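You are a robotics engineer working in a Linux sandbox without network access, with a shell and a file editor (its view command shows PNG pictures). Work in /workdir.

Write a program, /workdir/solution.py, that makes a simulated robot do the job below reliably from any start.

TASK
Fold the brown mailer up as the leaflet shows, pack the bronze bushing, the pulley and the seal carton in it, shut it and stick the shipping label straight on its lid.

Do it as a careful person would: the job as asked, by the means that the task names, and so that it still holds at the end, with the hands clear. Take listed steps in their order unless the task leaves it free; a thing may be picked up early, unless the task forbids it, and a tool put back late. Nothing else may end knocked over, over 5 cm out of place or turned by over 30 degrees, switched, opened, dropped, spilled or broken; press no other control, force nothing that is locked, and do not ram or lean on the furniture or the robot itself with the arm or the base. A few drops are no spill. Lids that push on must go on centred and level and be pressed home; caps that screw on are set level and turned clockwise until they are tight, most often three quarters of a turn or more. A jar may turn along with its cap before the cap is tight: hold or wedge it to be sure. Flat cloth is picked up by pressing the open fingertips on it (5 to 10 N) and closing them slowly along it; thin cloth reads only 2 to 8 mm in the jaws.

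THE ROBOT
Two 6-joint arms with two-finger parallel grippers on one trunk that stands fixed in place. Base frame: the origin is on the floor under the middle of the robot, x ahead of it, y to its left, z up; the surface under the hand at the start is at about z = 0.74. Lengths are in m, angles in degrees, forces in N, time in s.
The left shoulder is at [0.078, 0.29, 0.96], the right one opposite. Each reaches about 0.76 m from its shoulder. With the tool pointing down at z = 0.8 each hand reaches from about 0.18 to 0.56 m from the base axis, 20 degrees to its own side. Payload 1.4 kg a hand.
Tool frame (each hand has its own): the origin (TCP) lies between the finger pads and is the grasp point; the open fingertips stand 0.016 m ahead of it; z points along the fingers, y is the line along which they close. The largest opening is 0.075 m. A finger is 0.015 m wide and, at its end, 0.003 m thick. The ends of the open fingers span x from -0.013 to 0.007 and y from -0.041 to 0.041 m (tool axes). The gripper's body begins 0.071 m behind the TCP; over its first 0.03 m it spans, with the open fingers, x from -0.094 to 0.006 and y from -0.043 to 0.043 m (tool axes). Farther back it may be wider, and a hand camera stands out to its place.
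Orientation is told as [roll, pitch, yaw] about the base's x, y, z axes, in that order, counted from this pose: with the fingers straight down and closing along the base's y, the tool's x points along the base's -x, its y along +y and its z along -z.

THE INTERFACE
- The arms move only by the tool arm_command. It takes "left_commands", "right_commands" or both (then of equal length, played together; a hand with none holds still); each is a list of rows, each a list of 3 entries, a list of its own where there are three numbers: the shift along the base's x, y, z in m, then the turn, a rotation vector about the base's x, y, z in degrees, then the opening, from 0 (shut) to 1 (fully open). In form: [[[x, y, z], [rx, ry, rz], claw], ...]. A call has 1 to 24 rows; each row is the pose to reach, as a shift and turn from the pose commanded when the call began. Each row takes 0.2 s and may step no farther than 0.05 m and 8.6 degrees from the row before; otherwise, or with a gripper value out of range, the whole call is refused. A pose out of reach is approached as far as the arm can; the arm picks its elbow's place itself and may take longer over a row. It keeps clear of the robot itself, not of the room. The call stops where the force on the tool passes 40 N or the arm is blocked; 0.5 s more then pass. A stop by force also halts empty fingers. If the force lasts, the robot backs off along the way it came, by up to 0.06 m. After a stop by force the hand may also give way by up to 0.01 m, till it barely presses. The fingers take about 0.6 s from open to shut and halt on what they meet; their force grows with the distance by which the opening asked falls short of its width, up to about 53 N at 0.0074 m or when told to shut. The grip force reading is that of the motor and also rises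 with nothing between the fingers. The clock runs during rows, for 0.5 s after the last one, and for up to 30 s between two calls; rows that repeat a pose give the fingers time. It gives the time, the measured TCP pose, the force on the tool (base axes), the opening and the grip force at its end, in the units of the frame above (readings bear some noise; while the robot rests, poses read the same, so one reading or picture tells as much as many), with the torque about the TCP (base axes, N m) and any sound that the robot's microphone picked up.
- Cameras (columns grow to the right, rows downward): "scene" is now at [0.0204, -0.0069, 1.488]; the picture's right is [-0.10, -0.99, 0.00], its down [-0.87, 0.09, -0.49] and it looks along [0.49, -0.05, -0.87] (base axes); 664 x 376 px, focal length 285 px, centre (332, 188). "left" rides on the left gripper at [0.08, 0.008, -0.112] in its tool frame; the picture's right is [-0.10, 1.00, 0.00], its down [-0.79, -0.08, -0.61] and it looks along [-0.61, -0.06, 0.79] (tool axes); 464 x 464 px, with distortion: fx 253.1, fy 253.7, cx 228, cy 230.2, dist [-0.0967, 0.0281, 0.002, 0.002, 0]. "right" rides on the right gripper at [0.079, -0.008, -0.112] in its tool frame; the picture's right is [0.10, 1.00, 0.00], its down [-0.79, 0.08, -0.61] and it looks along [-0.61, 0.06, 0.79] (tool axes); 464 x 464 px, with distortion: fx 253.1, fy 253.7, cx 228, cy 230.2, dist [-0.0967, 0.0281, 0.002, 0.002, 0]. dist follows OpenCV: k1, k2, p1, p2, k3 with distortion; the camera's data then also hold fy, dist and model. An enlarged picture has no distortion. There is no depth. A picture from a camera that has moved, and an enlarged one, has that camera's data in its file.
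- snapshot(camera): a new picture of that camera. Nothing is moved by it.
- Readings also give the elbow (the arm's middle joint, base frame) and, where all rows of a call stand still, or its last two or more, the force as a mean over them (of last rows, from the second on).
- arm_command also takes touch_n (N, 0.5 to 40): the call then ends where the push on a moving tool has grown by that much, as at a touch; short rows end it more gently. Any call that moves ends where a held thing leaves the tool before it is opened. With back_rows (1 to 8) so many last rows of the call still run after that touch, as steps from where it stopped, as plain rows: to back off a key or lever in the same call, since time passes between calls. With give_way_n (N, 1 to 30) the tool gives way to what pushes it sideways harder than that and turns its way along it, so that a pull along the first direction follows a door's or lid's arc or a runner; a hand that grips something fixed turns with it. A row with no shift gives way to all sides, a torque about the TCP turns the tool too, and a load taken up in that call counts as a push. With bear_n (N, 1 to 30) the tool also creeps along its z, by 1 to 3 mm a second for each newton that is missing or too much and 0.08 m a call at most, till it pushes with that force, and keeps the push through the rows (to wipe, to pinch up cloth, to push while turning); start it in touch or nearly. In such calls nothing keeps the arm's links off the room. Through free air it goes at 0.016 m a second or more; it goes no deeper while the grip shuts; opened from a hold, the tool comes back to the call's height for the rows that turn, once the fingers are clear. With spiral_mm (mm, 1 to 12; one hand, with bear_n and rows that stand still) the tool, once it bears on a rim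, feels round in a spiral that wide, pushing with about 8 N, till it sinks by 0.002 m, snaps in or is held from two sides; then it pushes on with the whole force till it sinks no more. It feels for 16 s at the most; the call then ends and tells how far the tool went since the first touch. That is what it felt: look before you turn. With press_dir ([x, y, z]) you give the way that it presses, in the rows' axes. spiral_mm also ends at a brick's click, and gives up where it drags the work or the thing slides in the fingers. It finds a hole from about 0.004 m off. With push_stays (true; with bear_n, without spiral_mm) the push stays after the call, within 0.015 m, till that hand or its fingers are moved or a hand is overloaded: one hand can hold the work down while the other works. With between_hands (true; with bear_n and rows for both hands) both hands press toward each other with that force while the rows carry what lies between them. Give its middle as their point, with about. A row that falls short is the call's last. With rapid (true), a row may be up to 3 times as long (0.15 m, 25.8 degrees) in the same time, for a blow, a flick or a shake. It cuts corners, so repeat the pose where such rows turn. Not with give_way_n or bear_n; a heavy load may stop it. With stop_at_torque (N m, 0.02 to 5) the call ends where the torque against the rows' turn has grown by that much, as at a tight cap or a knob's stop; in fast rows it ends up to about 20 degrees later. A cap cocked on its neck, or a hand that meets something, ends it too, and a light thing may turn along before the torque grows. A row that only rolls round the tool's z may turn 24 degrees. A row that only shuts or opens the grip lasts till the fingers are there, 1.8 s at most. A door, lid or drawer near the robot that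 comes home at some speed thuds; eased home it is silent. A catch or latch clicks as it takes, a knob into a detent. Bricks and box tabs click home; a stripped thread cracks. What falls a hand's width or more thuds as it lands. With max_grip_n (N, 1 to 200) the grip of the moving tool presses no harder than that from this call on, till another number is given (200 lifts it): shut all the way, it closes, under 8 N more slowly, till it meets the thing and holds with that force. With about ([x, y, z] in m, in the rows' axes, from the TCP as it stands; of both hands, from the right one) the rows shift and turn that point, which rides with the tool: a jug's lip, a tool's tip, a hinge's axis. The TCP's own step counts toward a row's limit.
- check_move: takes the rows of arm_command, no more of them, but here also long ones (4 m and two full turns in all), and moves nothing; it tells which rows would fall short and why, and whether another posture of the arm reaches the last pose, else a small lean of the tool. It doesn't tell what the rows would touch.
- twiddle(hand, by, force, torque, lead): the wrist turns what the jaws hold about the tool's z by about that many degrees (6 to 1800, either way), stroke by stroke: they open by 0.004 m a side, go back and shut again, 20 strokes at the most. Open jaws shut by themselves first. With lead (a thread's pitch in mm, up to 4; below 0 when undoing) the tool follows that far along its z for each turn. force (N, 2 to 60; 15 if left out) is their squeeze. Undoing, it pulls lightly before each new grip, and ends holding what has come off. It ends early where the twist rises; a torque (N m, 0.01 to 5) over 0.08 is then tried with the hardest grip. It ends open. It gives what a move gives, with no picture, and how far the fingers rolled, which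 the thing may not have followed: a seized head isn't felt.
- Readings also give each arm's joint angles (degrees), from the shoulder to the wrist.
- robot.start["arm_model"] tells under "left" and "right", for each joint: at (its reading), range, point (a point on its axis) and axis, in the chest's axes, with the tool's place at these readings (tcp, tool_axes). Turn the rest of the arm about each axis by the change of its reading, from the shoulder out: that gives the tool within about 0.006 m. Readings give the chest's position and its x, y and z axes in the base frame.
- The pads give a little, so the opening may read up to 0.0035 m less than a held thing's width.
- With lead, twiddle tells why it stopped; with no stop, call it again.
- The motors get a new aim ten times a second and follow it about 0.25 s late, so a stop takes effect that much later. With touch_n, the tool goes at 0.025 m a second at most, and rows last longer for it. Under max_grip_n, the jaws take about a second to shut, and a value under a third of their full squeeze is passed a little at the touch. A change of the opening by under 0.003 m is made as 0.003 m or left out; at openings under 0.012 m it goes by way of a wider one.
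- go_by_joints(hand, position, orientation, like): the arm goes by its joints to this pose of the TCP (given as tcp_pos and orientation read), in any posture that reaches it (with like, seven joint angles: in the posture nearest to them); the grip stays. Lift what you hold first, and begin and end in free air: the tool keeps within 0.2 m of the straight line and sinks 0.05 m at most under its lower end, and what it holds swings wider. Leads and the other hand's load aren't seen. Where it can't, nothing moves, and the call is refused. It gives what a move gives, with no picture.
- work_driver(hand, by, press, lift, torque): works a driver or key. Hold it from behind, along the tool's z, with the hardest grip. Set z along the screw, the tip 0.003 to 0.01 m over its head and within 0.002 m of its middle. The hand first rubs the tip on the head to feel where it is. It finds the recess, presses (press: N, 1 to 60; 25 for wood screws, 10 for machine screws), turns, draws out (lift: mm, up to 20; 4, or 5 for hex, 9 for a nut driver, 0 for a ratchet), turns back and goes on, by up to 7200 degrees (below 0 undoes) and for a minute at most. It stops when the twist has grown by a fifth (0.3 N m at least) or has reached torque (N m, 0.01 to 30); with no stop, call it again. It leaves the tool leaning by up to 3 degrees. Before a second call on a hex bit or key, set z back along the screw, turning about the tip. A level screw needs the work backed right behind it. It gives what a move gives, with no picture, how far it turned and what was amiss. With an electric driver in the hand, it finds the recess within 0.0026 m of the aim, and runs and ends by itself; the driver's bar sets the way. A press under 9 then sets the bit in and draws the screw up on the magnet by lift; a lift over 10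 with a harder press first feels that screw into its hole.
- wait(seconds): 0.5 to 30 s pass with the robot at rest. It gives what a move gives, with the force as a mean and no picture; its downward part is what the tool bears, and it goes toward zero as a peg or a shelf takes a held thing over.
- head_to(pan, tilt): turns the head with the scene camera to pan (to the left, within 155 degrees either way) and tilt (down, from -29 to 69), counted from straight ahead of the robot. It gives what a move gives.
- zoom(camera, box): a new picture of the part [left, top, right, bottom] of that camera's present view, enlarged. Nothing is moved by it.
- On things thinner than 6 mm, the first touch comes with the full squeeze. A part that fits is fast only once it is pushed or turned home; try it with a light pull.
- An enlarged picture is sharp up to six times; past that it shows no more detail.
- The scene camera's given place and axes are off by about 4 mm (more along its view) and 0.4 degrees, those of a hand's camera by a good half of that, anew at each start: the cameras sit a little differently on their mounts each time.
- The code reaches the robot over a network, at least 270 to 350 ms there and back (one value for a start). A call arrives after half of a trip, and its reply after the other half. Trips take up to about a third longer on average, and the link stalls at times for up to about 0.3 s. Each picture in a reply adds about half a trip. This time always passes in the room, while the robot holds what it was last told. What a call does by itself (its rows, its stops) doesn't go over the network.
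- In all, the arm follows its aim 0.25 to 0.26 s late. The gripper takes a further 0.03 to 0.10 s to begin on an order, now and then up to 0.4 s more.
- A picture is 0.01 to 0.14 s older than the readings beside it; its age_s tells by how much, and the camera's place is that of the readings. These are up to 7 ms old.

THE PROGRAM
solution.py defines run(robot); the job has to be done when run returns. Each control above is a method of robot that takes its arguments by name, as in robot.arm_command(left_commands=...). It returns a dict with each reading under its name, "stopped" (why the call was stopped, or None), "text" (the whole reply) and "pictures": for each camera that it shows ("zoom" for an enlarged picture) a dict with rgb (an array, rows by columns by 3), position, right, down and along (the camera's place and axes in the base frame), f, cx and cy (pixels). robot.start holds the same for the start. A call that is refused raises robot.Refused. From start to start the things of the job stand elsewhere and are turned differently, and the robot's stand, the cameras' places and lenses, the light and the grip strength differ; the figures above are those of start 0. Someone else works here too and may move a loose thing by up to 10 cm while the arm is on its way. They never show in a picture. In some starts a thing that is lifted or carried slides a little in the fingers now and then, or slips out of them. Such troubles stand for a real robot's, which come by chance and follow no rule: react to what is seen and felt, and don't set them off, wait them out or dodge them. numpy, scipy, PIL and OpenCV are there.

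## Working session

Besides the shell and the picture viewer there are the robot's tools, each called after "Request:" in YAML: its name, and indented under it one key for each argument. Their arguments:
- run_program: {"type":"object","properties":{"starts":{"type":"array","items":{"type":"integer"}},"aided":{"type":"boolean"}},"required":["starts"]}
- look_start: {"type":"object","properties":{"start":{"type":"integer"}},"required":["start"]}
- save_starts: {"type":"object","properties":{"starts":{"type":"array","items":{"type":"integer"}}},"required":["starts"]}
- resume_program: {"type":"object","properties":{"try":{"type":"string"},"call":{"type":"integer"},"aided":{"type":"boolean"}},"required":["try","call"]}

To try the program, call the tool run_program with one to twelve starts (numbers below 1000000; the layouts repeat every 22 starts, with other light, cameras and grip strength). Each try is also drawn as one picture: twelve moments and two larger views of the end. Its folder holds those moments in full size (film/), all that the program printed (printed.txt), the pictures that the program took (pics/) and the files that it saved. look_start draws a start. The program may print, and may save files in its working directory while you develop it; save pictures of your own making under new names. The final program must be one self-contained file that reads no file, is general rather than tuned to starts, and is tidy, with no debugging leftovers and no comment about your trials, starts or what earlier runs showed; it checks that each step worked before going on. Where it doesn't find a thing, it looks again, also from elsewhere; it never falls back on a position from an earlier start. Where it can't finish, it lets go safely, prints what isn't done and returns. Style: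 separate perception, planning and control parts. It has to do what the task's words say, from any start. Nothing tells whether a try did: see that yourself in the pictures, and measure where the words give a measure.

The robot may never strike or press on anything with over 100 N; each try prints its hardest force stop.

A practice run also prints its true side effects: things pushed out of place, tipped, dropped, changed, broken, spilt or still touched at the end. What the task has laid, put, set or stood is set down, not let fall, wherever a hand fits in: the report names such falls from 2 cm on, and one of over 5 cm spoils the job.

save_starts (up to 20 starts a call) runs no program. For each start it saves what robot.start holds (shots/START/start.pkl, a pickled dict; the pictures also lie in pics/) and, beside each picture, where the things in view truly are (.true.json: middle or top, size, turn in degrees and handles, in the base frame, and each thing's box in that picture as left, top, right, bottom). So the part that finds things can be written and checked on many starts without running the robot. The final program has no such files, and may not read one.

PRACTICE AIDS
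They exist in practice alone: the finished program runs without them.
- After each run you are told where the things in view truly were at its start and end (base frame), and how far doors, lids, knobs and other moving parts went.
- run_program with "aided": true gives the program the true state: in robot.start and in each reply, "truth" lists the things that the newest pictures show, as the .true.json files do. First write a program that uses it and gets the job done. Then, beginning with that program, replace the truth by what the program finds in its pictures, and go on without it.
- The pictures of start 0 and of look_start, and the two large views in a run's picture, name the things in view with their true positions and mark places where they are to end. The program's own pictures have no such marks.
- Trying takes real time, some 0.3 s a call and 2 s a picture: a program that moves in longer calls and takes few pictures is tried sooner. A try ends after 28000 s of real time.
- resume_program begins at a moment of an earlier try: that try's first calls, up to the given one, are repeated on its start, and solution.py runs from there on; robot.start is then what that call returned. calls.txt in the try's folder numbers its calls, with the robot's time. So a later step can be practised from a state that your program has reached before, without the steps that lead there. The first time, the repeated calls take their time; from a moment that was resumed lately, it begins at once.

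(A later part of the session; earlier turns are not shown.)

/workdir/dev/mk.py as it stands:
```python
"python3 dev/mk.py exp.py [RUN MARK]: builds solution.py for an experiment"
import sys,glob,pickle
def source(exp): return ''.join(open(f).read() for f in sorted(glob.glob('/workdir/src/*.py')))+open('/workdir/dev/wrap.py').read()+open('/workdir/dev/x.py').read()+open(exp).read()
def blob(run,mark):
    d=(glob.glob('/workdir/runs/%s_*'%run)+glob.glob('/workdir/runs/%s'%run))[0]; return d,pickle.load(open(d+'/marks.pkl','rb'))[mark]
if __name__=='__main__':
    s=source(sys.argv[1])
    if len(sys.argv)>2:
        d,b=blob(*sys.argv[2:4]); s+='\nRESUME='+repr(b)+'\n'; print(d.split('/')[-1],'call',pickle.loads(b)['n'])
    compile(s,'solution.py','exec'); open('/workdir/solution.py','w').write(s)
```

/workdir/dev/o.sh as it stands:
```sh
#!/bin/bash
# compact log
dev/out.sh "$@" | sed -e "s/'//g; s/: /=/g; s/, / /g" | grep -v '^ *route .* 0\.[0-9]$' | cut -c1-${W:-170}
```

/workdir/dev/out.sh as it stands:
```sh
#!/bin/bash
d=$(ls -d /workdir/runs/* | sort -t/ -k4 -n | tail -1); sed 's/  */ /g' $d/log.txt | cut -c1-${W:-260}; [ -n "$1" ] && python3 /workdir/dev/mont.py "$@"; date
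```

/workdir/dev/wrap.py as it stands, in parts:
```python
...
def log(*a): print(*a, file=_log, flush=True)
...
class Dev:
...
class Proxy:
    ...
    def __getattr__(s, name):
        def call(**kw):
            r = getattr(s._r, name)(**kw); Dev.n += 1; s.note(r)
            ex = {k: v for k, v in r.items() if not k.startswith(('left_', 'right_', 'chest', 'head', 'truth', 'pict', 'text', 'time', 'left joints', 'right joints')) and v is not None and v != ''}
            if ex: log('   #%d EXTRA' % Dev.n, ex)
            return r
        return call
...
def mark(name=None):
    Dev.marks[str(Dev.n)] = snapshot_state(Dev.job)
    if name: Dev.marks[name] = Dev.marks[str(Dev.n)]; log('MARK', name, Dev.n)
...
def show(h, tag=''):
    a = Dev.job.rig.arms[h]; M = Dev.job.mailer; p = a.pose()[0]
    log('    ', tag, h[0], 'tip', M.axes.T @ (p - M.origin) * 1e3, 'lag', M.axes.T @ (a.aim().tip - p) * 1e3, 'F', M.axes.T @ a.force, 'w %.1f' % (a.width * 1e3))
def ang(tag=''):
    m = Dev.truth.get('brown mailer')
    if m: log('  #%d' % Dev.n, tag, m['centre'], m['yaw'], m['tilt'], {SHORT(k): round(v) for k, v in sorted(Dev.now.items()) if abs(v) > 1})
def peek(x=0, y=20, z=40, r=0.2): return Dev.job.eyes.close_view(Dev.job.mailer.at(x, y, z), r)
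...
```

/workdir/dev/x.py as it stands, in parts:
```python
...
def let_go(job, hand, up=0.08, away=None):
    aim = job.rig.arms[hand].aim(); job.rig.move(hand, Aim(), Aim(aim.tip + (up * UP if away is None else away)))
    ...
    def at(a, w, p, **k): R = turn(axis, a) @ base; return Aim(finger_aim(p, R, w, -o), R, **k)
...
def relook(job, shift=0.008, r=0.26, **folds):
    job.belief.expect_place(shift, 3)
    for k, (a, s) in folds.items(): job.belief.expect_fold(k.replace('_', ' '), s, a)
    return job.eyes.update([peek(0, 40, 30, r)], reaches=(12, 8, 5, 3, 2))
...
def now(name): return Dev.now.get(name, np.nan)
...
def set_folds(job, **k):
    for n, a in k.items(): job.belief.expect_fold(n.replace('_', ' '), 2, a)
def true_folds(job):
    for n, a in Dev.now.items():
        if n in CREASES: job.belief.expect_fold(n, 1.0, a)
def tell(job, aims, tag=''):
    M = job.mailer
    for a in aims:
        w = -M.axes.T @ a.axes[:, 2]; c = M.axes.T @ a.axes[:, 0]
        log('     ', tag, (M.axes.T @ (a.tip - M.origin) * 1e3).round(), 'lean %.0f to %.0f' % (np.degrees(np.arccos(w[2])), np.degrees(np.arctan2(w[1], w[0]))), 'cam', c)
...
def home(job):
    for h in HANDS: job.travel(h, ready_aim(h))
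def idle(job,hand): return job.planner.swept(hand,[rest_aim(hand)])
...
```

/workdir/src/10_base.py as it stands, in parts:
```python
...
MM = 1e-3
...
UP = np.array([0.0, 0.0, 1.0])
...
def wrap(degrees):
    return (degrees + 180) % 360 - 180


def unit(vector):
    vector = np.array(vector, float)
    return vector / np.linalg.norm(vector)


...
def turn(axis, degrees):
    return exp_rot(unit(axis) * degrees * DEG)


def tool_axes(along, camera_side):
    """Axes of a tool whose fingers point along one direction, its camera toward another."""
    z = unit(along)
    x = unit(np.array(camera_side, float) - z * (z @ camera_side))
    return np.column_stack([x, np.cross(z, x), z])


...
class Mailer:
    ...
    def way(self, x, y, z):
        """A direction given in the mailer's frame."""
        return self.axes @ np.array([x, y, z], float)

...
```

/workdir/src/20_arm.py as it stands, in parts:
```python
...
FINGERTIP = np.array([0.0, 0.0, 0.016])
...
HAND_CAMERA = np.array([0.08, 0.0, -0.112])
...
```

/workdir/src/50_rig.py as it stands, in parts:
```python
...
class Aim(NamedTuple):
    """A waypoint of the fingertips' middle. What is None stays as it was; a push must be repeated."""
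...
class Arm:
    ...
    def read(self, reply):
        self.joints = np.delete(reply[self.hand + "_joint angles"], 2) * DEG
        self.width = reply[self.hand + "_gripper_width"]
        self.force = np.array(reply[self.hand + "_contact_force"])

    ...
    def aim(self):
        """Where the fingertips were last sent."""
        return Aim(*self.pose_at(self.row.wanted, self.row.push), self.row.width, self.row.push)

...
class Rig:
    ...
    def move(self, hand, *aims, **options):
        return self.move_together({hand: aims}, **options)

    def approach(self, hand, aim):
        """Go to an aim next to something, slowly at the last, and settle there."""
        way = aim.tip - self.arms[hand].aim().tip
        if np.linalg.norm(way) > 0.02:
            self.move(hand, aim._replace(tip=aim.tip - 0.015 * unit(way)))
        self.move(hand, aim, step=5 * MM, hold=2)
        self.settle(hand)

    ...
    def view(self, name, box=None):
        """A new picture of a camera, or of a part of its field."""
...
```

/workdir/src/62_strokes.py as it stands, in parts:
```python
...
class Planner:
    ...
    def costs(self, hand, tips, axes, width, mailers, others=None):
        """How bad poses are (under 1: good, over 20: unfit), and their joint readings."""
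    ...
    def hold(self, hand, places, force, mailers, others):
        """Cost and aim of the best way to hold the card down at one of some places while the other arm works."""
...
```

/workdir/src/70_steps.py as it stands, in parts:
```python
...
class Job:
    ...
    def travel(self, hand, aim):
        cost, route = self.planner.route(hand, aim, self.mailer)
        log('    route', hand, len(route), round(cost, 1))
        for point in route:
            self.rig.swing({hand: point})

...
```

```bash
cd /workdir && dev/o.sh 3 440 all | sed -n '/MARK entry/,$p' | sed 's/bw=8. //; s/lW=42 //; s/l=-29 //; s/\[0.37. 0.13. 0.74.\] -9..0 0//'
```

```text
MARK entry 295
 #296  {fw=90 lbe=94 lfe=97 rI=13}
 r tip [223.1 -21.9 3.6] lag [-2.6 0.7 1.8] F [ 2.8 -3.6 3.1] w 0.0
 #297  {fw=90 lbe=94 lfe=97 rfe=97 rI=29 rT=6}
 r tip [213. -22.6 27.8] lag [-8.1 3.3 0.2] F [ 4.1 -0. 0. ] w 0.0
 #298  {fw=90 lbe=94 lfe=97 rfe=97 rI=42 rO=12 rT=14}
 r tip [184.7 -22. 66.1] lag [-3.1 1.7 0.5] F [ 2.8 0.2 -1.6] w 0.0
 #299  {fw=90 lbe=94 lfe=97 rbe=96 rfe=97 rI=31 rO=67 rT=7}
 r tip [116.2 -21.4 90.9] lag [ 3.5 -0.5 1.2] F [ 4.2 -4.3 0.9] w 0.0
 #300  {fw=90 lbe=94 lfe=97 rbe=96 rfe=97 rI=30 rO=91 rT=9}
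 r tip [ 85.4 -18.5 82.3] lag [-3.6 -0.3 0.1] F [ 6.1 -3.4 2.3] w 0.0
 #301 open  {fw=90 lbe=94 lfe=97 rbe=97 rfe=98 rI=36 rO=91 rT=20}
 r tip [ 97.5 -18.1 82.9] lag [ 2.3 -3.9 -0.5] F [-2. 3.7 2.6] w 35.7
MARK open 301
 #302 miss [ 4. -3. 2.]  {fw=90 lbe=94 lfe=97 rbe=97 rfe=98 rI=44 rO=91 rT=37}
 #302 press  {fw=90 lbe=94 lfe=97 rbe=97 rfe=98 rI=44 rO=91 rT=37}
 r tip [ 91.3 -18.7 74.2] lag [ 3.7 -3.3 1.8] F [ 5. -3. 3.] w 35.7
 #303 miss [ 7. -3. 4.]  {fw=90 lbe=94 lfe=97 rbe=96 rfe=98 rI=41 rO=91 rT=66}
 #303 press  {fw=90 lbe=94 lfe=97 rbe=96 rfe=98 rI=41 rO=91 rT=66}
 r tip [ 87.9 -19.1 65.2] lag [ 9.7 -5.2 5.1] F [-4.5 4.3 3. ] w 32.9
 #304 miss [ 5. -4. 0.]  {fw=90 lbe=94 lfe=97 rbe=96 rfe=98 rI=40 rO=91 rT=73}
 #304 press  {fw=90 lbe=94 lfe=97 rbe=96 rfe=98 rI=40 rO=91 rT=73}
 r tip [ 89. -18.5 61.8] lag [13. -7.9 4.2] F [-2.9 4.4 2.5] w 35.7
MARK pressed 305
 #306  {fw=90 lbe=94 lfe=97 rbe=94 rfe=97 rI=38 rO=89 rT=92}
 r tip [ 87.8 -18.3 51.1] lag [ 3.2 -3.7 2.9] F [ 3.1 -3.3 2.8] w 38.8
 #307  {fw=90 lbe=94 lfe=97 rbe=92 rfe=94 rI=37 rO=89 rT=98}
 r tip [ 83.9 -19.4 43.7] lag [ 4.1 -2.6 0.3] F [ 2.5 -1.9 2.3] w 39.0
 #308  {fw=90 lbe=94 lfe=97 rbe=90 rfe=90 rI=55 rO=89 rT=98}
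 r tip [ 82.8 -17. 30.6] lag [ 6.2 -5. -5.6] F [-0.9 0.2 2.9] w 26.8
MARK down 309
 #310 EXTRA {stopped=stopped in row 2 (right hand)=the held thing left the tool; the commanded pose is now the measured one stopped in row 2 (right hand)=the held thing l
); home(job); peek(0,0,30,.15); mark(rolled)
 ~~~~^^^^^^^^^^^^^
 File "solution.py" line 1641 in roll
 rig.move(h,jaws(80,24,100),step=4*MM,hold=1); ang(); show(h)
 ~~~~~~~~^^^^^^^^^^^^^^^^^^^^^^^^^^^^^^^^^^^^
 File "solution.py" line 918 in move
 return self.move_together({hand=aims} **options)
 ~~~~~~~~~~~~~~~~~~^^^^^^^^^^^^^^^^^^^^^^^^^
 File "solution.py" line 915 in move_together
 return self.play({hand=rows[hand][1:] for hand in paths} hold **options)
 ~~~~~~~~~^^^^^^^^^^^^^^^^^^^^^^^^^^^^^^^^^^^^^^^^^^^^^^^^^^^^^^^^^^^
 File "solution.py" line 1382 in play
 try=return _play(s rows hold **o)
 ~~~~~^^^^^^^^^^^^^^^^^^^^
 File "solution.py" line 882 in play
 raise Stopped(trouble)
<run_path>.Stopped=stopped in row 2 (right hand)=the held thing left the tool; the commanded pose is now the measured one

 #310 failed  {fw=90 lbe=94 lfe=97 rbe=90 rfe=90 rI=85 rO=90 rT=81}
calls 311 real 60 s
/workdir/runs/058_start5 4
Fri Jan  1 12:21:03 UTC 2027
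```

```bash
cd /workdir && cat > dev/e21.py <<'E'
def exp(job):
    rig=job.rig; h='right'; o='left'; M=job.mailer; A=rig.arms[h].aim().axes; y=-22; sx=1
    def jaws(xi,z,xo,fx=0,fz=0): return Aim(M.at(sx*(xi+xo)/2,y,z),A,(xo-xi)*MM,M.way(sx*fx,0,fz))
    show(h); show(o); rig.move(h,jaws(80,24,100),step=4*MM,hold=1); ang(); show(h)
    r=rig.move(h,Aim(width=0.0),hold=8,max_grip_n=25); ang('shut'); show(h); mark('shut'); log(r['text'])
    rig.move(h,Aim(width=0.035),hold=2,max_grip_n=200); ang('opened'); rig.move(h,jaws(72,95,107)); ang(); true_folds(job); job.let_go(o)
    home(job); peek(0,0,30,.15); peek(80,0,30,.07); mark('rolled')
E
python3 dev/mk.py dev/e21.py 058 310
```

```text
058_start5 call 310
```

Request:
resume_program:
  try: "058_start5"
  call: 310
  aided: true

```text
start 5: the program ran to its end; ended at 811 s after 9 calls; force stops 0; side effects: none; picture: runs/059_start5/film.png
truly, at the start (base frame, m): brown mailer middle [0.353, 0.16, 0.741], turned -91.0 degrees; bronze bushing middle [0.293, 0.471, 0.749], turned 61.0 degrees; brown mailer inside top [0.357, 0.16, 0.743], turned -91.0 degrees; pulley middle [0.457, 0.446, 0.748], turned 45.0 degrees; seal carton middle [0.604, 0.357, 0.748], turned 109.0 degrees; shipping label middle [0.375, -0.267, 0.815], turned -94.0 degrees; label feeder middle [0.423, -0.27, 0.777], turned -94.0 degrees; brown mailer left front ear middle [0.274, 0.275, 0.741], turned to -0.0 degrees (shut 90.0, open 0.0); brown mailer left outer wall middle [0.356, 0.285, 0.741], turned to -0.0 degrees (shut 90.0, open 0.0); brown mailer left wall top middle [0.357, 0.32, 0.741], turned to -0.0 degrees (shut 90.0, open 0.0); brown mailer left inner wall middle [0.358, 0.354, 0.741],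 turned to -0.0 degrees (shut 90.0, open 0.0); brown mailer front wall middle [0.27, 0.162, 0.741], turned to 0.0 degrees (shut 90.0, open 0.0); brown mailer left back ear middle [0.437, 0.271, 0.741], turned to 0.0 degrees (shut 90.0, open 0.0); brown mailer back wall middle [0.436, 0.158, 0.741], turned to -0.0 degrees (shut 90.0, open 0.0); brown mailer right front ear middle [0.269, 0.05, 0.741], turned to -0.0 degrees (shut 90.0, open 0.0); brown mailer left lid wing middle [0.52, 0.261, 0.741], turned to 0.0 degrees (shut 90.0, open 0.0)
truly, at the end (base frame, m): brown mailer middle [0.372, 0.124, 0.741], turned -90.0 degrees; bronze bushing middle [0.293, 0.471, 0.749], turned 61.0 degrees; brown mailer inside top [0.376, 0.124, 0.743], turned -90.0 degrees; pulley middle [0.457, 0.446, 0.748], turned 45.0 degrees; seal carton middle [0.604, 0.357, 0.748], turned 109.0 degrees; shipping label middle [0.375, -0.267, 0.815], turned -94.0 degrees; brown mailer left lid wing middle [0.441, 0.223, 0.855], turned to 42.2 degrees (shut 90.0, open 0.0); label feeder middle [0.423, -0.27, 0.777], turned -94.0 degrees; brown mailer left front ear middle [0.343, 0.213, 0.772], turned to 94.7 degrees (shut 90.0, open 0.0); brown mailer tuck flap middle [0.488, 0.124, 0.915], turned to 17.4 degrees (shut 90.0, open 0.0); brown mailer left back ear middle [0.403, 0.213, 0.773], turned to 93.8 degrees (shut 90.0, open 0.0); brown mailer left wall top middle [0.372, 0.284, 0.742], turned to -0.0 degrees (shut 90.0, open 0.0); brown mailer left inner wall middle [0.372, 0.318, 0.742], turned to 0.0 degrees (shut 90.0, open 0.0); brown mailer lid middle [0.454, 0.124, 0.846], turned to -29.3 degrees (shut 90.0, open 0.0); brown mailer left outer wall middle [0.372, 0.249,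 0.742], turned to 0.5 degrees (shut 90.0, open 0.0); brown mailer front wall middle [0.32, 0.125, 0.773], turned to 89.5 degrees (shut 90.0, open 0.0)
truly, parts that move: brown mailer left front ear turns from 90 (shut) to 0 (open) degrees: -0 at the start, -0 to 97 on the way, 94.7 at the end; brown mailer left outer wall turns from 90 (shut) to 0 (open) degrees: -0 at the start, -0 to 0.5 on the way, 0.5 at the end; brown mailer left wall top turns from 90 (shut) to 0 (open) degrees: -0 at the start, -0 to -0 on the way, -0 at the end; brown mailer left inner wall turns from 90 (shut) to 0 (open) degrees: -0 at the start, -0 to -0 on the way, 0 at the end; brown mailer front wall turns from 90 (shut) to 0 (open) degrees: 0 at the start, 0 to 89.5 on the way, 89.5 at the end; brown mailer left back ear turns from 90 (shut) to 0 (open) degrees: 0 at the start, 0 to 93.9 on the way, 93.8 at the end; brown mailer back wall turns from 90 (shut) to 0 (open) degrees: -0 at the start, -0 to 86.7 on the way, 86.5 at the end; brown mailer right front ear turns from 90 (shut) to 0 (open) degrees: -0 at the start, -0 to 97.5 on the way, 89.2 at the end
```

```bash
cd /workdir && W=260 dev/o.sh 2 664 all | sed 's/bw=8. //; s/lW=42 //; s/l=-29 //; s/\[0.37. 0.13. 0.74.\] -9..0 0//'
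```

```text
 r tip [ 84.9 -17.3 27.7] lag [0. 0. 0.] F [1.7 0.3 1.7] w 17.5
 l tip [-45.2 -15.6 7.5] lag [ 0.7 1.5 -2.3] F [-0.6 -0.1 4.4] w 0.0
 #311  {fw=90 lbe=94 lfe=97 rbe=90 rfe=89 rI=83 rO=89 rT=81}
 r tip [ 85.1 -17.8 27.9] lag [ 4.9 -4.2 -3.9] F [-2.1 2.9 0.1] w 20.5
 #312 shut  {fw=90 lbe=94 lfe=97 rbe=90 rfe=89 rI=90 rO=89 rT=79}
 r tip [ 86.1 -17.8 27. ] lag [ 3.9 -4.2 -3. ] F [ 0.9 -0.6 1.6] w 16.0
MARK shut 312
time_s=796.9
left_tcp_pos=[0.358 0.1887 0.7576]
left_orientation=[-9.5 -18.3 -69.9]
left_contact_force=[0.0 0.8 0.5]
left_mean force=[0.09 0.16 0.56]
left_ft_torque=[-0.06 0.03 0.02]
left_gripper_width=0.0
left_gripper_force=45.9
left_joint angles=[16.1 31.4 0.0 119.4 26.1 69.7 -54.7]
left_elbow=[0.2111 0.256 1.1849]
right_tcp_pos=[0.3553 0.0424 0.7836]
right_orientation=[1.2 -6.3 -1.7]
right_contact_force=[-0.6 -0.9 1.6]
right_mean force=[0.95 -0.01 0.35]
right_ft_torque=[0.33 -0.08 -0.01]
right_gripper_width=0.016
right_gripper_force=20.2
right_joint angles=[46.5 51.5 0.0 74.9 48.5 93.9 48.0]
right_elbow=[0.2159 -0.1359 1.124]
right joints allow a turn about the tools z of=[70.0 -60.0]
chest position=[0.0001 0.0001 0.9599]
chest axes=[[1.0 0.0 0.0] [0.0 1.0 0.0] [0.0 0.0 1.0]]
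head pan tilt=[0.0 56.0]
 #313 opened  {fw=90 lbe=94 lfe=97 rbe=89 rfe=89 rI=81 rO=88 rT=76}
 #314 [0.372 0.124 0.741] -90.0 0 {fw=90 lbe=94 lfe=95 rbe=89 rfe=89 rI=49 rO=52 rT=55}
MARK rolled 319
calls 319 real 24 s
/workdir/runs/059_start5 2
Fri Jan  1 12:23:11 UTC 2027
```

```bash
cd /workdir && cat > dev/e21.py <<'E'
def exp(job):
    rig=job.rig; h='right'; o='left'; M=job.mailer; A=rig.arms[h].aim().axes; y=-22; sx=1
    def jaws(xi,z,xo,fx=0,fz=0): return Aim(M.at(sx*(xi+xo)/2,y,z),A,(xo-xi)*MM,M.way(sx*fx,0,fz))
    def go(*a,**k):
        try: rig.move(h,*a,**k)
        except Stopped as e: log('STOP',str(e)[:80])
        ang(); show(h)
    rig.move(o,Aim(push=-20*UP))
    go(jaws(70,24,100),jaws(68,9,100),step=4*MM,hold=1); mark('low')
    go(jaws(76,9,98),step=4*MM,hold=1)
    for g in (25,25,25,40,60):
        go(Aim(width=0.0),hold=6,max_grip_n=g); w=rig.arms[h].width
        if w<0.011: break
        go(Aim(width=w+0.004),hold=1)
    mark('shut')
    go(Aim(width=0.035),hold=2,max_grip_n=200); go(jaws(72,95,107)); true_folds(job); job.let_go(o)
    home(job); peek(0,0,30,.15); peek(80,0,30,.07); mark('rolled')
E
python3 dev/mk.py dev/e21.py 058 310
```

```text
058_start5 call 310
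```

Request:
resume_program:
  try: "058_start5"
  call: 310
  aided: true

```text
start 5: the program ran to its end; ended at 814 s after 11 calls; force stops 0; side effects: none; picture: runs/060_start5/film.png
truly, at the start (base frame, m): brown mailer middle [0.353, 0.16, 0.741], turned -91.0 degrees; bronze bushing middle [0.293, 0.471, 0.749], turned 61.0 degrees; brown mailer inside top [0.357, 0.16, 0.743], turned -91.0 degrees; pulley middle [0.457, 0.446, 0.748], turned 45.0 degrees; seal carton middle [0.604, 0.357, 0.748], turned 109.0 degrees; shipping label middle [0.375, -0.267, 0.815], turned -94.0 degrees; label feeder middle [0.423, -0.27, 0.777], turned -94.0 degrees; brown mailer left front ear middle [0.274, 0.275, 0.741], turned to -0.0 degrees (shut 90.0, open 0.0); brown mailer left outer wall middle [0.356, 0.285, 0.741], turned to -0.0 degrees (shut 90.0, open 0.0); brown mailer left wall top middle [0.357, 0.32, 0.741], turned to -0.0 degrees (shut 90.0, open 0.0); brown mailer left inner wall middle [0.358, 0.354, 0.741], turned to -0.0 degrees (shut 90.0, open 0.0); brown mailer front wall middle [0.27, 0.162, 0.741], turned to 0.0 degrees (shut 90.0, open 0.0); brown mailer left back ear middle [0.437, 0.271, 0.741], turned to 0.0 degrees (shut 90.0, open 0.0); brown mailer back wall middle [0.436, 0.158, 0.741], turned to -0.0 degrees (shut 90.0, open 0.0); brown mailer right front ear middle [0.269, 0.05, 0.741], turned to -0.0 degrees (shut 90.0, open 0.0); brown mailer left lid wing middle [0.52, 0.261, 0.741], turned to 0.0 degrees (shut 90.0, open 0.0)
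truly, at the end (base frame, m): brown mailer middle [0.376, 0.136, 0.741], turned -92.0 degrees; bronze bushing middle [0.293, 0.471, 0.749], turned 61.0 degrees; brown mailer inside top [0.38, 0.136, 0.743], turned -92.0 degrees; pulley middle [0.457, 0.446, 0.748], turned 45.0 degrees; seal carton middle [0.604, 0.357, 0.748], turned 109.0 degrees; shipping label middle [0.375, -0.267, 0.815], turned -94.0 degrees; brown mailer left lid wing middle [0.448, 0.233, 0.855], turned to 42.2 degrees (shut 90.0, open 0.0); label feeder middle [0.423, -0.27, 0.777], turned -94.0 degrees; brown mailer left front ear middle [0.35, 0.224, 0.772], turned to 96.9 degrees (shut 90.0, open 0.0); brown mailer tuck flap middle [0.493, 0.133, 0.915], turned to 17.4 degrees (shut 90.0, open 0.0); brown mailer left back ear middle [0.41, 0.223, 0.773], turned to 93.8 degrees (shut 90.0, open 0.0); brown mailer lid middle [0.459, 0.134, 0.846], turned to -29.3 degrees (shut 90.0, open 0.0); brown mailer left wall top middle [0.381, 0.296, 0.742], turned to 0.0 degrees (shut 90.0, open 0.0); brown mailer left outer wall middle [0.38, 0.261, 0.742], turned to 0.1 degrees (shut 90.0, open 0.0); brown mailer left inner wall middle [0.382, 0.33, 0.742], turned to 0.0 degrees (shut 90.0, open 0.0); brown mailer front wall middle [0.325, 0.137, 0.773], turned to 89.5 degrees (shut 90.0, open 0.0)
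truly, parts that move: brown mailer left front ear turns from 90 (shut) to 0 (open) degrees: -0 at the start, -0 to 97 on the way, 96.9 at the end; brown mailer left outer wall turns from 90 (shut) to 0 (open) degrees: -0 at the start, -0 to 0.1 on the way, 0.1 at the end; brown mailer left wall top turns from 90 (shut) to 0 (open) degrees: -0 at the start, -0 to -0 on the way, 0 at the end; brown mailer left inner wall turns from 90 (shut) to 0 (open) degrees: -0 at the start, -0 to -0 on the way, 0 at the end; brown mailer front wall turns from 90 (shut) to 0 (open) degrees: 0 at the start, 0 to 89.5 on the way, 89.5 at the end; brown mailer left back ear turns from 90 (shut) to 0 (open) degrees: 0 at the start, 0 to 93.8 on the way, 93.8 at the end; brown mailer back wall turns from 90 (shut) to 0 (open) degrees: -0 at the start, -0 to 86.7 on the way, 86.6 at the end; brown mailer right front ear turns from 90 (shut) to 0 (open) degrees: -0 at the start, -0 to 89.9 on the way, 89.5 at the end
```

```bash
cd /workdir && W=200 dev/o.sh 2 664 all | sed 's/bw=8. //; s/lW=42 //; s/l=-29 //; s/\[0.37. 0.13. 0.74.\] -9..0 0//; s/lbe=.. lfe=.. //'
```

```text
 #312  {fw=90 rfe=89 rI=73 rO=89 rT=88}
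 r tip [ 81.4 -20.5 9.4] lag [ 2.6 -1.5 -0.4] F [-0.5 0.7 1.9] w 30.2
MARK low 312
 #313 EXTRA {stopped=stopped in row 2 (right hand)=the held thing left the tool; the commanded pose is now the measured one stopped in row 2 (right hand)=the held thing left the tool; the c
STOP stopped in row 2 (right hand)=the held thing left the tool; the commanded pose 
 #313  {fw=90 rfe=90 rI=106 rO=90 rT=70}
 r tip [ 86.4 -22. 7.7] lag [0. 0. 0.] F [-0.2 0.3 1. ] w 21.7
 #314  {fw=90 rfe=90 rI=110 rO=90 rT=70}
 r tip [ 86.7 -21.7 7.7] lag [-0.3 -0.4 -0. ] F [-0.8 0.5 1.4] w 8.6
MARK shut 314
 #315  {fw=90 rfe=90 rI=109 rO=90 rT=70}
 r tip [ 86.7 -21.7 7.7] lag [-0.3 -0.4 -0. ] F [0.6 0.4 0.2] w 34.6
 #316  {fw=90 rfe=90 rI=109 rO=90 rT=70}
 r tip [ 86. -20.8 92.3] lag [ 3.5 -1.2 2.7] F [ 0.2 0.7 -1.9] w 34.6
MARK rolled 321
calls 321 real 23 s
/workdir/runs/060_start5 2
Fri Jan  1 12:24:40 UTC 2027
```

View /workdir/tmp/a.png

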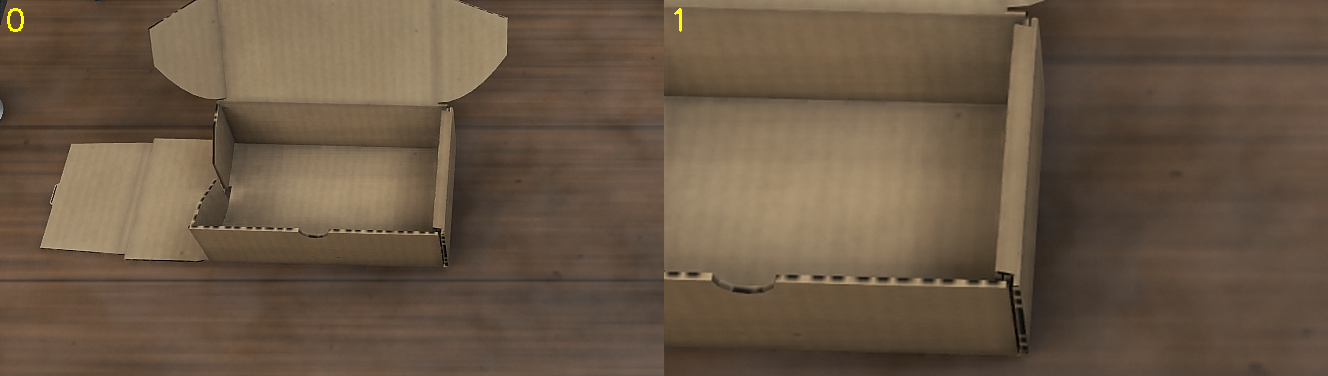

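```bash
cd /workdir && tail -14 runs/060_start5/calls.txt | cut -c1-220
```

```text
308 789.6 s arm_command
309 790.0 s zoom
310 791.9 s arm_command
311 792.9 s arm_command
312 795.1 s arm_command
313 797.0 s arm_command
314 799.9 s arm_command
315 801.5 s arm_command
316 803.4 s arm_command
317 806.2 s arm_command
318 809.3 s arm_command
319 812.8 s arm_command
320 813.1 s zoom
321 813.6 s zoom
```

```bash
cd /workdir && grep EXTRA runs/060_start5/log.txt | cut -c1-700; cat > dev/e21.py <<'E'
def exp(job):
    rig=job.rig; P=job.planner; set_folds(job,right_outer_wall=90,right_wall_top=70,right_inner_wall=109); relook(job); M=job.mailer; h='right'
    c,a=P.hold(h,[M.at(88,0,68)],15,[M],idle(job,'left')); log(c); tell(job,[a])
    job.travel(h,a._replace(tip=a.tip+0.05*UP)); rig.approach(h,a._replace(tip=a.tip+0.005*UP)); show(h)
    for f in (0,6,12,20,28): rig.move(h,a._replace(push=-f*UP),step=3*MM,hold=2); ang(); show(h)
    peek(80,0,30,.07); job.let_go(h); ang()
    home(job); peek(0,0,30,.15); peek(80,0,30,.07); mark('rolled')
E
python3 dev/mk.py dev/e21.py 060 rolled
```

```text
   #313 EXTRA {'stopped': 'stopped in row 2 (right hand): the held thing left the tool; the commanded pose is now the measured one', 'stopped in row 2 (right hand)': 'the held thing left the tool; the commanded pose is now the measured one'}
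060_start5 call 321
```

Request:
resume_program:
  try: "060_start5"
  call: 321
  aided: true

```text
start 5: the program ran to its end; ended at 842 s after 16 calls; force stops 0; side effects: none; picture: runs/061_start5/film.png
truly, at the start (base frame, m): brown mailer middle [0.353, 0.16, 0.741], turned -91.0 degrees; bronze bushing middle [0.293, 0.471, 0.749], turned 61.0 degrees; brown mailer inside top [0.357, 0.16, 0.743], turned -91.0 degrees; pulley middle [0.457, 0.446, 0.748], turned 45.0 degrees; seal carton middle [0.604, 0.357, 0.748], turned 109.0 degrees; shipping label middle [0.375, -0.267, 0.815], turned -94.0 degrees; label feeder middle [0.423, -0.27, 0.777], turned -94.0 degrees; brown mailer left front ear middle [0.274, 0.275, 0.741], turned to -0.0 degrees (shut 90.0, open 0.0); brown mailer left outer wall middle [0.356, 0.285, 0.741], turned to -0.0 degrees (shut 90.0, open 0.0); brown mailer left wall top middle [0.357, 0.32, 0.741], turned to -0.0 degrees (shut 90.0, open 0.0); brown mailer left inner wall middle [0.358, 0.354, 0.741], turned to -0.0 degrees (shut 90.0, open 0.0); brown mailer front wall middle [0.27, 0.162, 0.741], turned to 0.0 degrees (shut 90.0, open 0.0); brown mailer left back ear middle [0.437, 0.271, 0.741], turned to 0.0 degrees (shut 90.0, open 0.0); brown mailer back wall middle [0.436, 0.158, 0.741], turned to -0.0 degrees (shut 90.0, open 0.0); brown mailer right front ear middle [0.269, 0.05, 0.741], turned to -0.0 degrees (shut 90.0, open 0.0); brown mailer left lid wing middle [0.52, 0.261, 0.741], turned to 0.0 degrees (shut 90.0, open 0.0)
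truly, at the end (base frame, m): brown mailer middle [0.377, 0.136, 0.741], turned -92.0 degrees; bronze bushing middle [0.293, 0.471, 0.749], turned 61.0 degrees; brown mailer inside top [0.381, 0.136, 0.743], turned -92.0 degrees; pulley middle [0.457, 0.446, 0.748], turned 45.0 degrees; seal carton middle [0.604, 0.357, 0.748], turned 109.0 degrees; shipping label middle [0.375, -0.267, 0.815], turned -94.0 degrees; brown mailer left lid wing middle [0.448, 0.233, 0.855], turned to 42.2 degrees (shut 90.0, open 0.0); label feeder middle [0.423, -0.27, 0.777], turned -94.0 degrees; brown mailer left front ear middle [0.35, 0.224, 0.772], turned to 96.9 degrees (shut 90.0, open 0.0); brown mailer tuck flap middle [0.493, 0.133, 0.915], turned to 17.4 degrees (shut 90.0, open 0.0); brown mailer left back ear middle [0.41, 0.223, 0.773], turned to 93.8 degrees (shut 90.0, open 0.0); brown mailer lid middle [0.459, 0.134, 0.846], turned to -29.3 degrees (shut 90.0, open 0.0); brown mailer left wall top middle [0.381, 0.296, 0.742], turned to 0.0 degrees (shut 90.0, open 0.0); brown mailer left outer wall middle [0.38, 0.261, 0.742], turned to 0.1 degrees (shut 90.0, open 0.0); brown mailer left inner wall middle [0.382, 0.33, 0.742], turned to 0.0 degrees (shut 90.0, open 0.0); brown mailer front wall middle [0.325, 0.137, 0.773], turned to 89.5 degrees (shut 90.0, open 0.0)
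truly, parts that move: brown mailer left front ear turns from 90 (shut) to 0 (open) degrees: -0 at the start, -0 to 97 on the way, 96.9 at the end; brown mailer left outer wall turns from 90 (shut) to 0 (open) degrees: -0 at the start, -0 to 0.1 on the way, 0.1 at the end; brown mailer left wall top turns from 90 (shut) to 0 (open) degrees: -0 at the start, -0 to -0 on the way, 0 at the end; brown mailer left inner wall turns from 90 (shut) to 0 (open) degrees: -0 at the start, -0 to -0 on the way, 0 at the end; brown mailer front wall turns from 90 (shut) to 0 (open) degrees: 0 at the start, 0 to 89.5 on the way, 89.5 at the end; brown mailer left back ear turns from 90 (shut) to 0 (open) degrees: 0 at the start, 0 to 93.8 on the way, 93.8 at the end; brown mailer back wall turns from 90 (shut) to 0 (open) degrees: -0 at the start, -0 to 86.7 on the way, 86.6 at the end; brown mailer right front ear turns from 90 (shut) to 0 (open) degrees: -0 at the start, -0 to 89.9 on the way, 89.5 at the end
```

```bash
cd /workdir && W=200 dev/o.sh 2 664 all | sed 's/bw=8. //; s/lW=42 //; s/l=-29 //; s/\[0.37. 0.13. 0.74.\] -9..0 0//; s/lbe=.. lfe=.. //'
```

```text
 #322 pic0 scene fit 0.84 [386. 136.7] -91.5 {fw=91 l=-30 tf=16 lfe=96 lbe=93 lW=43 rfe=90 rbe=96 rO=90 rT=70 rI=109}
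0.1510219271155862
 [84. -1. 69.] lean 9 to 7 cam [ 0.9 0.3 -0.2]
 r tip [84.7 -1.6 72.5] lag [-0.4 0.6 1.1] F [ 0.5 -1.1 1.5] w 0.0
 #327  {fw=90 lfe=97 rfe=90 rI=109 rO=90 rT=70 tf=17}
 r tip [84.4 -2.4 68. ] lag [-0.1 1.4 0.7] F [-0. 0.5 1.6] w 0.0
 #328  {fw=90 lfe=97 rfe=90 rI=109 rO=90 rT=70 tf=17}
 r tip [83.7 -2.1 69. ] lag [ 0.6 1.1 -0.4] F [-0.2 1. 9.2] w 0.0
 #329  {fw=90 lfe=97 rfe=90 rI=108 rO=90 rT=70 tf=17}
 r tip [83.7 -2. 69.6] lag [ 0.6 1. -1. ] F [-0.2 -1.1 15.6] w 0.0
 #330  {fw=90 lfe=97 rfe=90 rI=108 rO=90 rT=71 tf=17}
 r tip [83.2 -1.5 71. ] lag [ 1.1 0.5 -2.4] F [ 2.4 -1.9 24.7] w 0.0
 #331  {fw=90 lfe=97 rfe=90 rI=108 rO=90 rT=71 tf=17}
 r tip [85.6 -2.8 66.6] lag [-1.3 1.8 2. ] F [ 0.6 -1.7 30.5] w 0.0
 #333  {fw=90 rfe=90 rI=108 rO=90 rT=70 tf=17}
MARK rolled 337
calls 337 real 29 s
/workdir/runs/061_start5 5
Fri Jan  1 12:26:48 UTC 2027
```

```bash
cd /workdir && grep -il -E "sound|heard|click|thud" runs/*/log.txt runs/*/printed.txt | head; python3 - <<'E'
s=open('/workdir/dev/wrap.py').read()
s=s.replace("            if ex: log('   #%d EXTRA' % Dev.n, ex)\n","""            ex = {k: v for k, v in ex.items() if not k.startswith('stopped in')}
            if ex: log('   #%d EXTRA' % Dev.n, ex)
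            for line in (r.get('text') or '').split('\\n'):
                if any(w in line.lower() for w in ('sound', 'click', 'thud', 'hear', 'microph', 'crack')): log('   #%d TEXT' % Dev.n, line)
""")
open('/workdir/dev/wrap.py','w').write(s)
E
cat > dev/e21.py <<'E'
def exp(job):
    rig=job.rig; h='right'; o='left'; M=job.mailer; A=rig.arms[h].aim().axes; y=-22; sx=1
    def jaws(xi,z,xo,fx=0,fz=0): return Aim(M.at(sx*(xi+xo)/2,y,z),A,(xo-xi)*MM,M.way(sx*fx,0,fz))
    def go(*a,**k):
        try: rig.move(h,*a,**k)
        except Stopped as e: log('STOP',str(e)[:80])
        log({k:v for k,v in Dev.now.items() if 'right' in k and 'wall' in k}); show(h)
    go(jaws(76,9,98),step=4*MM,hold=1); log(Dev.last['text'][:400].replace('\n','|'))
    for g in (25,50):
        go(Aim(width=0.0),hold=8,max_grip_n=g); log([k for k in Dev.last if not k.startswith(('left','right'))])
    mark('shut'); log([t for t in Dev.last['truth'] if 'right inner' in t['name'] or 'right wall top' in t['name']])
    go(Aim(width=0.03),hold=2,max_grip_n=200)
    y=0; go(jaws(75,8,105)); go(Aim(width=0.0),hold=8,max_grip_n=25); go(Aim(width=0.03),hold=2,max_grip_n=200)
    go(jaws(72,95,107)); job.let_go(o)
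E
python3 dev/mk.py dev/e21.py 060 low
```

```text
060_start5 call 312
```

Request:
resume_program:
  try: "060_start5"
  call: 312
  aided: true

```text
start 5: the program ran to its end; ended at 817 s after 9 calls; force stops 0; side effects: none; picture: runs/062_start5/film.png
truly, at the start (base frame, m): brown mailer middle [0.353, 0.16, 0.741], turned -91.0 degrees; bronze bushing middle [0.293, 0.471, 0.749], turned 61.0 degrees; brown mailer inside top [0.357, 0.16, 0.743], turned -91.0 degrees; pulley middle [0.457, 0.446, 0.748], turned 45.0 degrees; seal carton middle [0.604, 0.357, 0.748], turned 109.0 degrees; shipping label middle [0.375, -0.267, 0.815], turned -94.0 degrees; label feeder middle [0.423, -0.27, 0.777], turned -94.0 degrees; brown mailer left front ear middle [0.274, 0.275, 0.741], turned to -0.0 degrees (shut 90.0, open 0.0); brown mailer left outer wall middle [0.356, 0.285, 0.741], turned to -0.0 degrees (shut 90.0, open 0.0); brown mailer left wall top middle [0.357, 0.32, 0.741], turned to -0.0 degrees (shut 90.0, open 0.0); brown mailer left inner wall middle [0.358, 0.354, 0.741], turned to -0.0 degrees (shut 90.0, open 0.0); brown mailer front wall middle [0.27, 0.162, 0.741], turned to 0.0 degrees (shut 90.0, open 0.0); brown mailer left back ear middle [0.437, 0.271, 0.741], turned to 0.0 degrees (shut 90.0, open 0.0); brown mailer back wall middle [0.436, 0.158, 0.741], turned to -0.0 degrees (shut 90.0, open 0.0); brown mailer right front ear middle [0.269, 0.05, 0.741], turned to -0.0 degrees (shut 90.0, open 0.0); brown mailer left lid wing middle [0.52, 0.261, 0.741], turned to 0.0 degrees (shut 90.0, open 0.0)
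truly, at the end (base frame, m): brown mailer middle [0.38, 0.134, 0.741], turned -91.0 degrees; bronze bushing middle [0.293, 0.471, 0.749], turned 61.0 degrees; brown mailer inside top [0.384, 0.134, 0.743], turned -91.0 degrees; pulley middle [0.457, 0.446, 0.748], turned 45.0 degrees; brown mailer right wall top middle [0.379, 0.044, 0.806], turned to 69.6 degrees (shut 90.0, open 0.0); brown mailer right inner wall middle [0.379, 0.047, 0.776], turned to 109.0 degrees (shut 90.0, open 0.0); brown mailer right outer wall middle [0.378, 0.04, 0.773], turned to 89.8 degrees (shut 90.0, open 0.0); brown mailer right front ear middle [0.349, 0.044, 0.772], turned to 89.5 degrees (shut 90.0, open 0.0); brown mailer left lid wing middle [0.46, 0.232, 0.853], turned to 42.1 degrees (shut 90.0, open 0.0); brown mailer right lid wing middle [0.47, 0.027, 0.843], turned to -0.4 degrees (shut 90.0, open 0.0); brown mailer lid middle [0.471, 0.133, 0.843], turned to -29.3 degrees (shut 90.0, open 0.0); brown mailer left back ear middle [0.414, 0.222, 0.775], turned to 93.7 degrees (shut 90.0, open 0.0); brown mailer left front ear middle [0.351, 0.221, 0.772], turned to 96.9 degrees (shut 90.0, open 0.0); brown mailer back wall middle [0.436, 0.133, 0.773], turned to 81.5 degrees (shut 90.0, open 0.0); brown mailer front wall middle [0.328, 0.134, 0.773], turned to 89.5 degrees (shut 90.0, open 0.0); brown mailer tuck flap middle [0.511, 0.132, 0.909], turned to 17.4 degrees (shut 90.0, open 0.0)
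truly, parts that move: brown mailer left front ear turns from 90 (shut) to 0 (open) degrees: -0 at the start, -0 to 97 on the way, 96.9 at the end; brown mailer left outer wall turns from 90 (shut) to 0 (open) degrees: -0 at the start, -0 to 0.1 on the way, 0.1 at the end; brown mailer left wall top turns from 90 (shut) to 0 (open) degrees: -0 at the start, -0 to -0 on the way, 0 at the end; brown mailer left inner wall turns from 90 (shut) to 0 (open) degrees: -0 at the start, -0 to -0 on the way, -0 at the end; brown mailer front wall turns from 90 (shut) to 0 (open) degrees: 0 at the start, 0 to 89.5 on the way, 89.5 at the end; brown mailer left back ear turns from 90 (shut) to 0 (open) degrees: 0 at the start, 0 to 93.8 on the way, 93.7 at the end; brown mailer back wall turns from 90 (shut) to 0 (open) degrees: -0 at the start, -0 to 86.7 on the way, 81.5 at the end; brown mailer right front ear turns from 90 (shut) to 0 (open) degrees: -0 at the start, -0 to 89.9 on the way, 89.5 at the end
```

```bash
cd /workdir && W=700 dev/o.sh 2 664 all
```

```text
 #313 EXTRA {stopped=stopped in row 2 (right hand)=the held thing left the tool; the commanded pose is now the measured one}
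STOP stopped in row 2 (right hand)=the held thing left the tool; the commanded pose 
{right outer wall=89.6 right inner wall=105.5 right wall top=70.1}
 r tip [ 86.6 -22.2 8.1] lag [0. 0. 0.] F [-0. 0.1 0.1] w 21.7
time_s=797.2|left_tcp_pos=[0.3583 0.189 0.7575]|left_orientation=[-9.4 -18.3 -69.8]|left_contact_force=[-0.4 -0.1 1.4]|left_ft_torque=[0.0 0.01 -0.03]|left_gripper_width=0.0|left_gripper_force=45.9|left_joint angles=[16.1 31.4 0.0 119.4 26.1 69.7 -54.7]|left_elbow=[0.211 0.2561 1.1851]|right_tcp_pos=[0.3513 0.0418 0.7644]|right_orientation=[0.3 -5.7 -1.9]|right_conta
{right outer wall=89.9 right inner wall=109.9 right wall top=70.2}
 r tip [ 86.9 -21.8 8.1] lag [-0.3 -0.4 -0. ] F [-1.2 1.1 0.1] w 8.6
[stopped text time_s chest position chest axes head pan tilt truth pictures]
{right outer wall=89.9 right inner wall=109.7 right wall top=70.4}
 r tip [ 87.5 -21.9 8.1] lag [-0.9 -0.3 -0. ] F [-1.3 0.8 0. ] w 8.6
[stopped text time_s chest position chest axes head pan tilt truth pictures]
MARK shut 315
[{name=brown mailer right inner wall centre=[0.374 0.049 0.776] handles=[[0.374 0.049 0.753]] moves=turns axis=[-1.0 0.03 0.0] pivot=[0.374 0.049 0.807] now=109.7 shut_open=[90.0 0.0]} {name=brown mailer right wall top centre=[0.374 0.046 0.806] moves=turns axis=[-1.0 0.03 0.0] pivot=[0.374 0.042 0.805] now=70.4 shut_open=[90.0 0.0]}]
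{right outer wall=89.9 right inner wall=109.1 right wall top=69.7}
 r tip [ 87. -22.5 8.1] lag [-0.3 0.3 -0. ] F [0.3 0.6 0.8] w 29.6
{right outer wall=89.9 right inner wall=109.3 right wall top=69.4}
 r tip [88.5 -0.6 7.5] lag [1.5 0.6 0.5] F [ 3.6 -4. 0.7] w 29.6
{right outer wall=90.0 right inner wall=110.2 right wall top=69.8}
 r tip [90. -1.8 6.8] lag [-0. 1.8 1.2] F [ 3.6 -3.6 1.8] w 8.7
{right outer wall=89.8 right inner wall=109.0 right wall top=69.6}
 r tip [90.4 -1. 7.2] lag [-0.5 1. 0.8] F [ 3.5 -4.3 0.7] w 29.8
{right wall top=69.6 right inner wall=109.0 right outer wall=89.8}
 r tip [89.7 -0.7 93.6] lag [-0.2 0.7 1.4] F [ 0. -0.5 -0.9] w 35.7
calls 321 real 25 s
/workdir/runs/062_start5 0
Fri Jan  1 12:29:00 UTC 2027Traceback (most recent call last):
  File "/workdir/dev/mont.py", line 20, in <module>
    print(run,len(fs)); mont(ims,cols,w)
                        ~~~~^^^^^^^^^^^^
  File "/workdir/dev/mont.py", line 9, in mont
    W=max(r.shape[1] for r in rows)
ValueError: max() iterable argument is empty
```

```bash
cd /workdir && cat > dev/e21.py <<'E'
def look(job,h,target,eye_dir,dist,r,cams=None):
    M=job.mailer; rig=job.rig; P=job.planner; gaze=-unit(M.way(*eye_dir)); opts=[]
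    for roll in range(0,360,10):
        g=np.array([-0.61,0,0.79]); R0=tool_axes(gaze,turn(gaze,roll)@unit(np.cross(gaze,[.3,.5,.1]))); A=R0@tool_axes(g,[1,0,0]).T
        tip=target-dist*gaze+A@(FINGERTIP-HAND_CAMERA); opts.append((P.costs(h,tip[None],A[None],0.075,[M])[0][0],roll,tip,A))
    c,_,tip,A=min(opts,key=lambda o:o[:2]); log('look',c)
    job.travel(h,Aim(tip,A,0.075)); rig.move(h,Aim(),hold=2); v=rig.view(h)
    p=v.picture; d=target-np.array(p['position']); u=p['cx']+p['f']*(d@p['right'])/(d@p['along']); w=p['cy']+p['f']*(d@p['down'])/(d@p['along'])
    rig.view(h,[u-r,w-r,u+r,w+r])
def exp(job):
    M=job.mailer
    look(job,'left',M.at(86,0,5),(-1,0,1.2),0.17,50); home(job)
    look(job,'left',M.at(-225,0,2),(0,-.3,1),0.15,50); home(job)
    look(job,'left',M.at(-87,0,2),(0.5,0,1),0.19,50); home(job)
E
python3 dev/mk.py dev/e21.py 061 rolled
```

```text
061_start5 call 337
```

Request:
resume_program:
  try: "061_start5"
  call: 337
  aided: true

```text
start 5: the program ran to its end; ended at 885 s after 22 calls; force stops 0; side effects: none; picture: runs/063_start5/film.png
truly, at the start (base frame, m): brown mailer middle [0.353, 0.16, 0.741], turned -91.0 degrees; bronze bushing middle [0.293, 0.471, 0.749], turned 61.0 degrees; brown mailer inside top [0.357, 0.16, 0.743], turned -91.0 degrees; pulley middle [0.457, 0.446, 0.748], turned 45.0 degrees; seal carton middle [0.604, 0.357, 0.748], turned 109.0 degrees; shipping label middle [0.375, -0.267, 0.815], turned -94.0 degrees; label feeder middle [0.423, -0.27, 0.777], turned -94.0 degrees; brown mailer left front ear middle [0.274, 0.275, 0.741], turned to -0.0 degrees (shut 90.0, open 0.0); brown mailer left outer wall middle [0.356, 0.285, 0.741], turned to -0.0 degrees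 (shut 90.0, open 0.0); brown mailer left wall top middle [0.357, 0.32, 0.741], turned to -0.0 degrees (shut 90.0, open 0.0); brown mailer left inner wall middle [0.358, 0.354, 0.741], turned to -0.0 degrees (shut 90.0, open 0.0); brown mailer front wall middle [0.27, 0.162, 0.741], turned to 0.0 degrees (shut 90.0, open 0.0); brown mailer left back ear middle [0.437, 0.271, 0.741], turned to 0.0 degrees (shut 90.0, open 0.0); brown mailer back wall middle [0.436, 0.158, 0.741], turned to -0.0 degrees (shut 90.0, open 0.0); brown mailer right front ear middle [0.269, 0.05, 0.741], turned to -0.0 degrees (shut 90.0, open 0.0); brown mailer left lid wing middle [0.52, 0.261, 0.741], turned to 0.0 degrees (shut 90.0, open 0.0)
truly, at the end (base frame, m): brown mailer middle [0.373, 0.127, 0.741], turned -86.0 degrees; bronze bushing middle [0.293, 0.471, 0.749], turned 61.0 degrees; brown mailer inside top [0.377, 0.128, 0.743], turned -86.0 degrees; pulley middle [0.457, 0.446, 0.748], turned 45.0 degrees; seal carton middle [0.604, 0.357, 0.748], turned 109.0 degrees; shipping label middle [0.375, -0.267, 0.815], turned -94.0 degrees; brown mailer left lid wing middle [0.448, 0.234, 0.85], turned to 33.8 degrees (shut 90.0, open 0.0); label feeder middle [0.423, -0.27, 0.777], turned -94.0 degrees; brown mailer left front ear middle [0.338, 0.212, 0.772], turned to 96.9 degrees (shut 90.0, open 0.0); brown mailer left back ear middle [0.4, 0.218, 0.775], turned to 93.7 degrees (shut 90.0, open 0.0); brown mailer left wall top middle [0.361, 0.287, 0.742], turned to 0.0 degrees (shut 90.0, open 0.0); brown mailer left inner wall middle [0.359, 0.321, 0.742], turned to 0.0 degrees (shut 90.0, open 0.0); brown mailer tuck flap middle [0.508, 0.137, 0.907], turned to 17.5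 degrees (shut 90.0, open 0.0); brown mailer left outer wall middle [0.364, 0.252, 0.742], turned to 0.5 degrees (shut 90.0, open 0.0); brown mailer lid middle [0.466, 0.134, 0.842], turned to -30.7 degrees (shut 90.0, open 0.0); brown mailer front wall middle [0.322, 0.123, 0.773], turned to 89.5 degrees (shut 90.0, open 0.0)
truly, parts that move: brown mailer left front ear turns from 90 (shut) to 0 (open) degrees: -0 at the start, -0 to 96.9 on the way, 96.9 at the end; brown mailer left outer wall turns from 90 (shut) to 0 (open) degrees: -0 at the start, -0 to 0.6 on the way, 0.5 at the end; brown mailer left wall top turns from 90 (shut) to 0 (open) degrees: -0 at the start, -0 to -0 on the way, 0 at the end; brown mailer left inner wall turns from 90 (shut) to 0 (open) degrees: -0 at the start, -0 to -0 on the way, 0 at the end; brown mailer front wall turns from 90 (shut) to 0 (open) degrees: 0 at the start, 0 to 89.5 on the way, 89.5 at the end; brown mailer left back ear turns from 90 (shut) to 0 (open) degrees: 0 at the start, 0 to 93.8 on the way, 93.7 at the end; brown mailer back wall turns from 90 (shut) to 0 (open) degrees: -0 at the start, -0 to 86.6 on the way, 81.3 at the end; brown mailer right front ear turns from 90 (shut) to 0 (open) degrees: -0 at the start, -0 to 89.5 on the way, 89.5 at the end
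```

```bash
cd /workdir && W=200 dev/o.sh 4 400 all
```

```text
look 126.76372378872657
 route left 2 1077.8
 route left 2 1077.8
look 10.220807313151965
look 86.07736014125666
 route left 2 1073.4
 route left 2 1073.5
calls 359 real 37 s
/workdir/runs/063_start5 7
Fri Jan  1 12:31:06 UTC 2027
```

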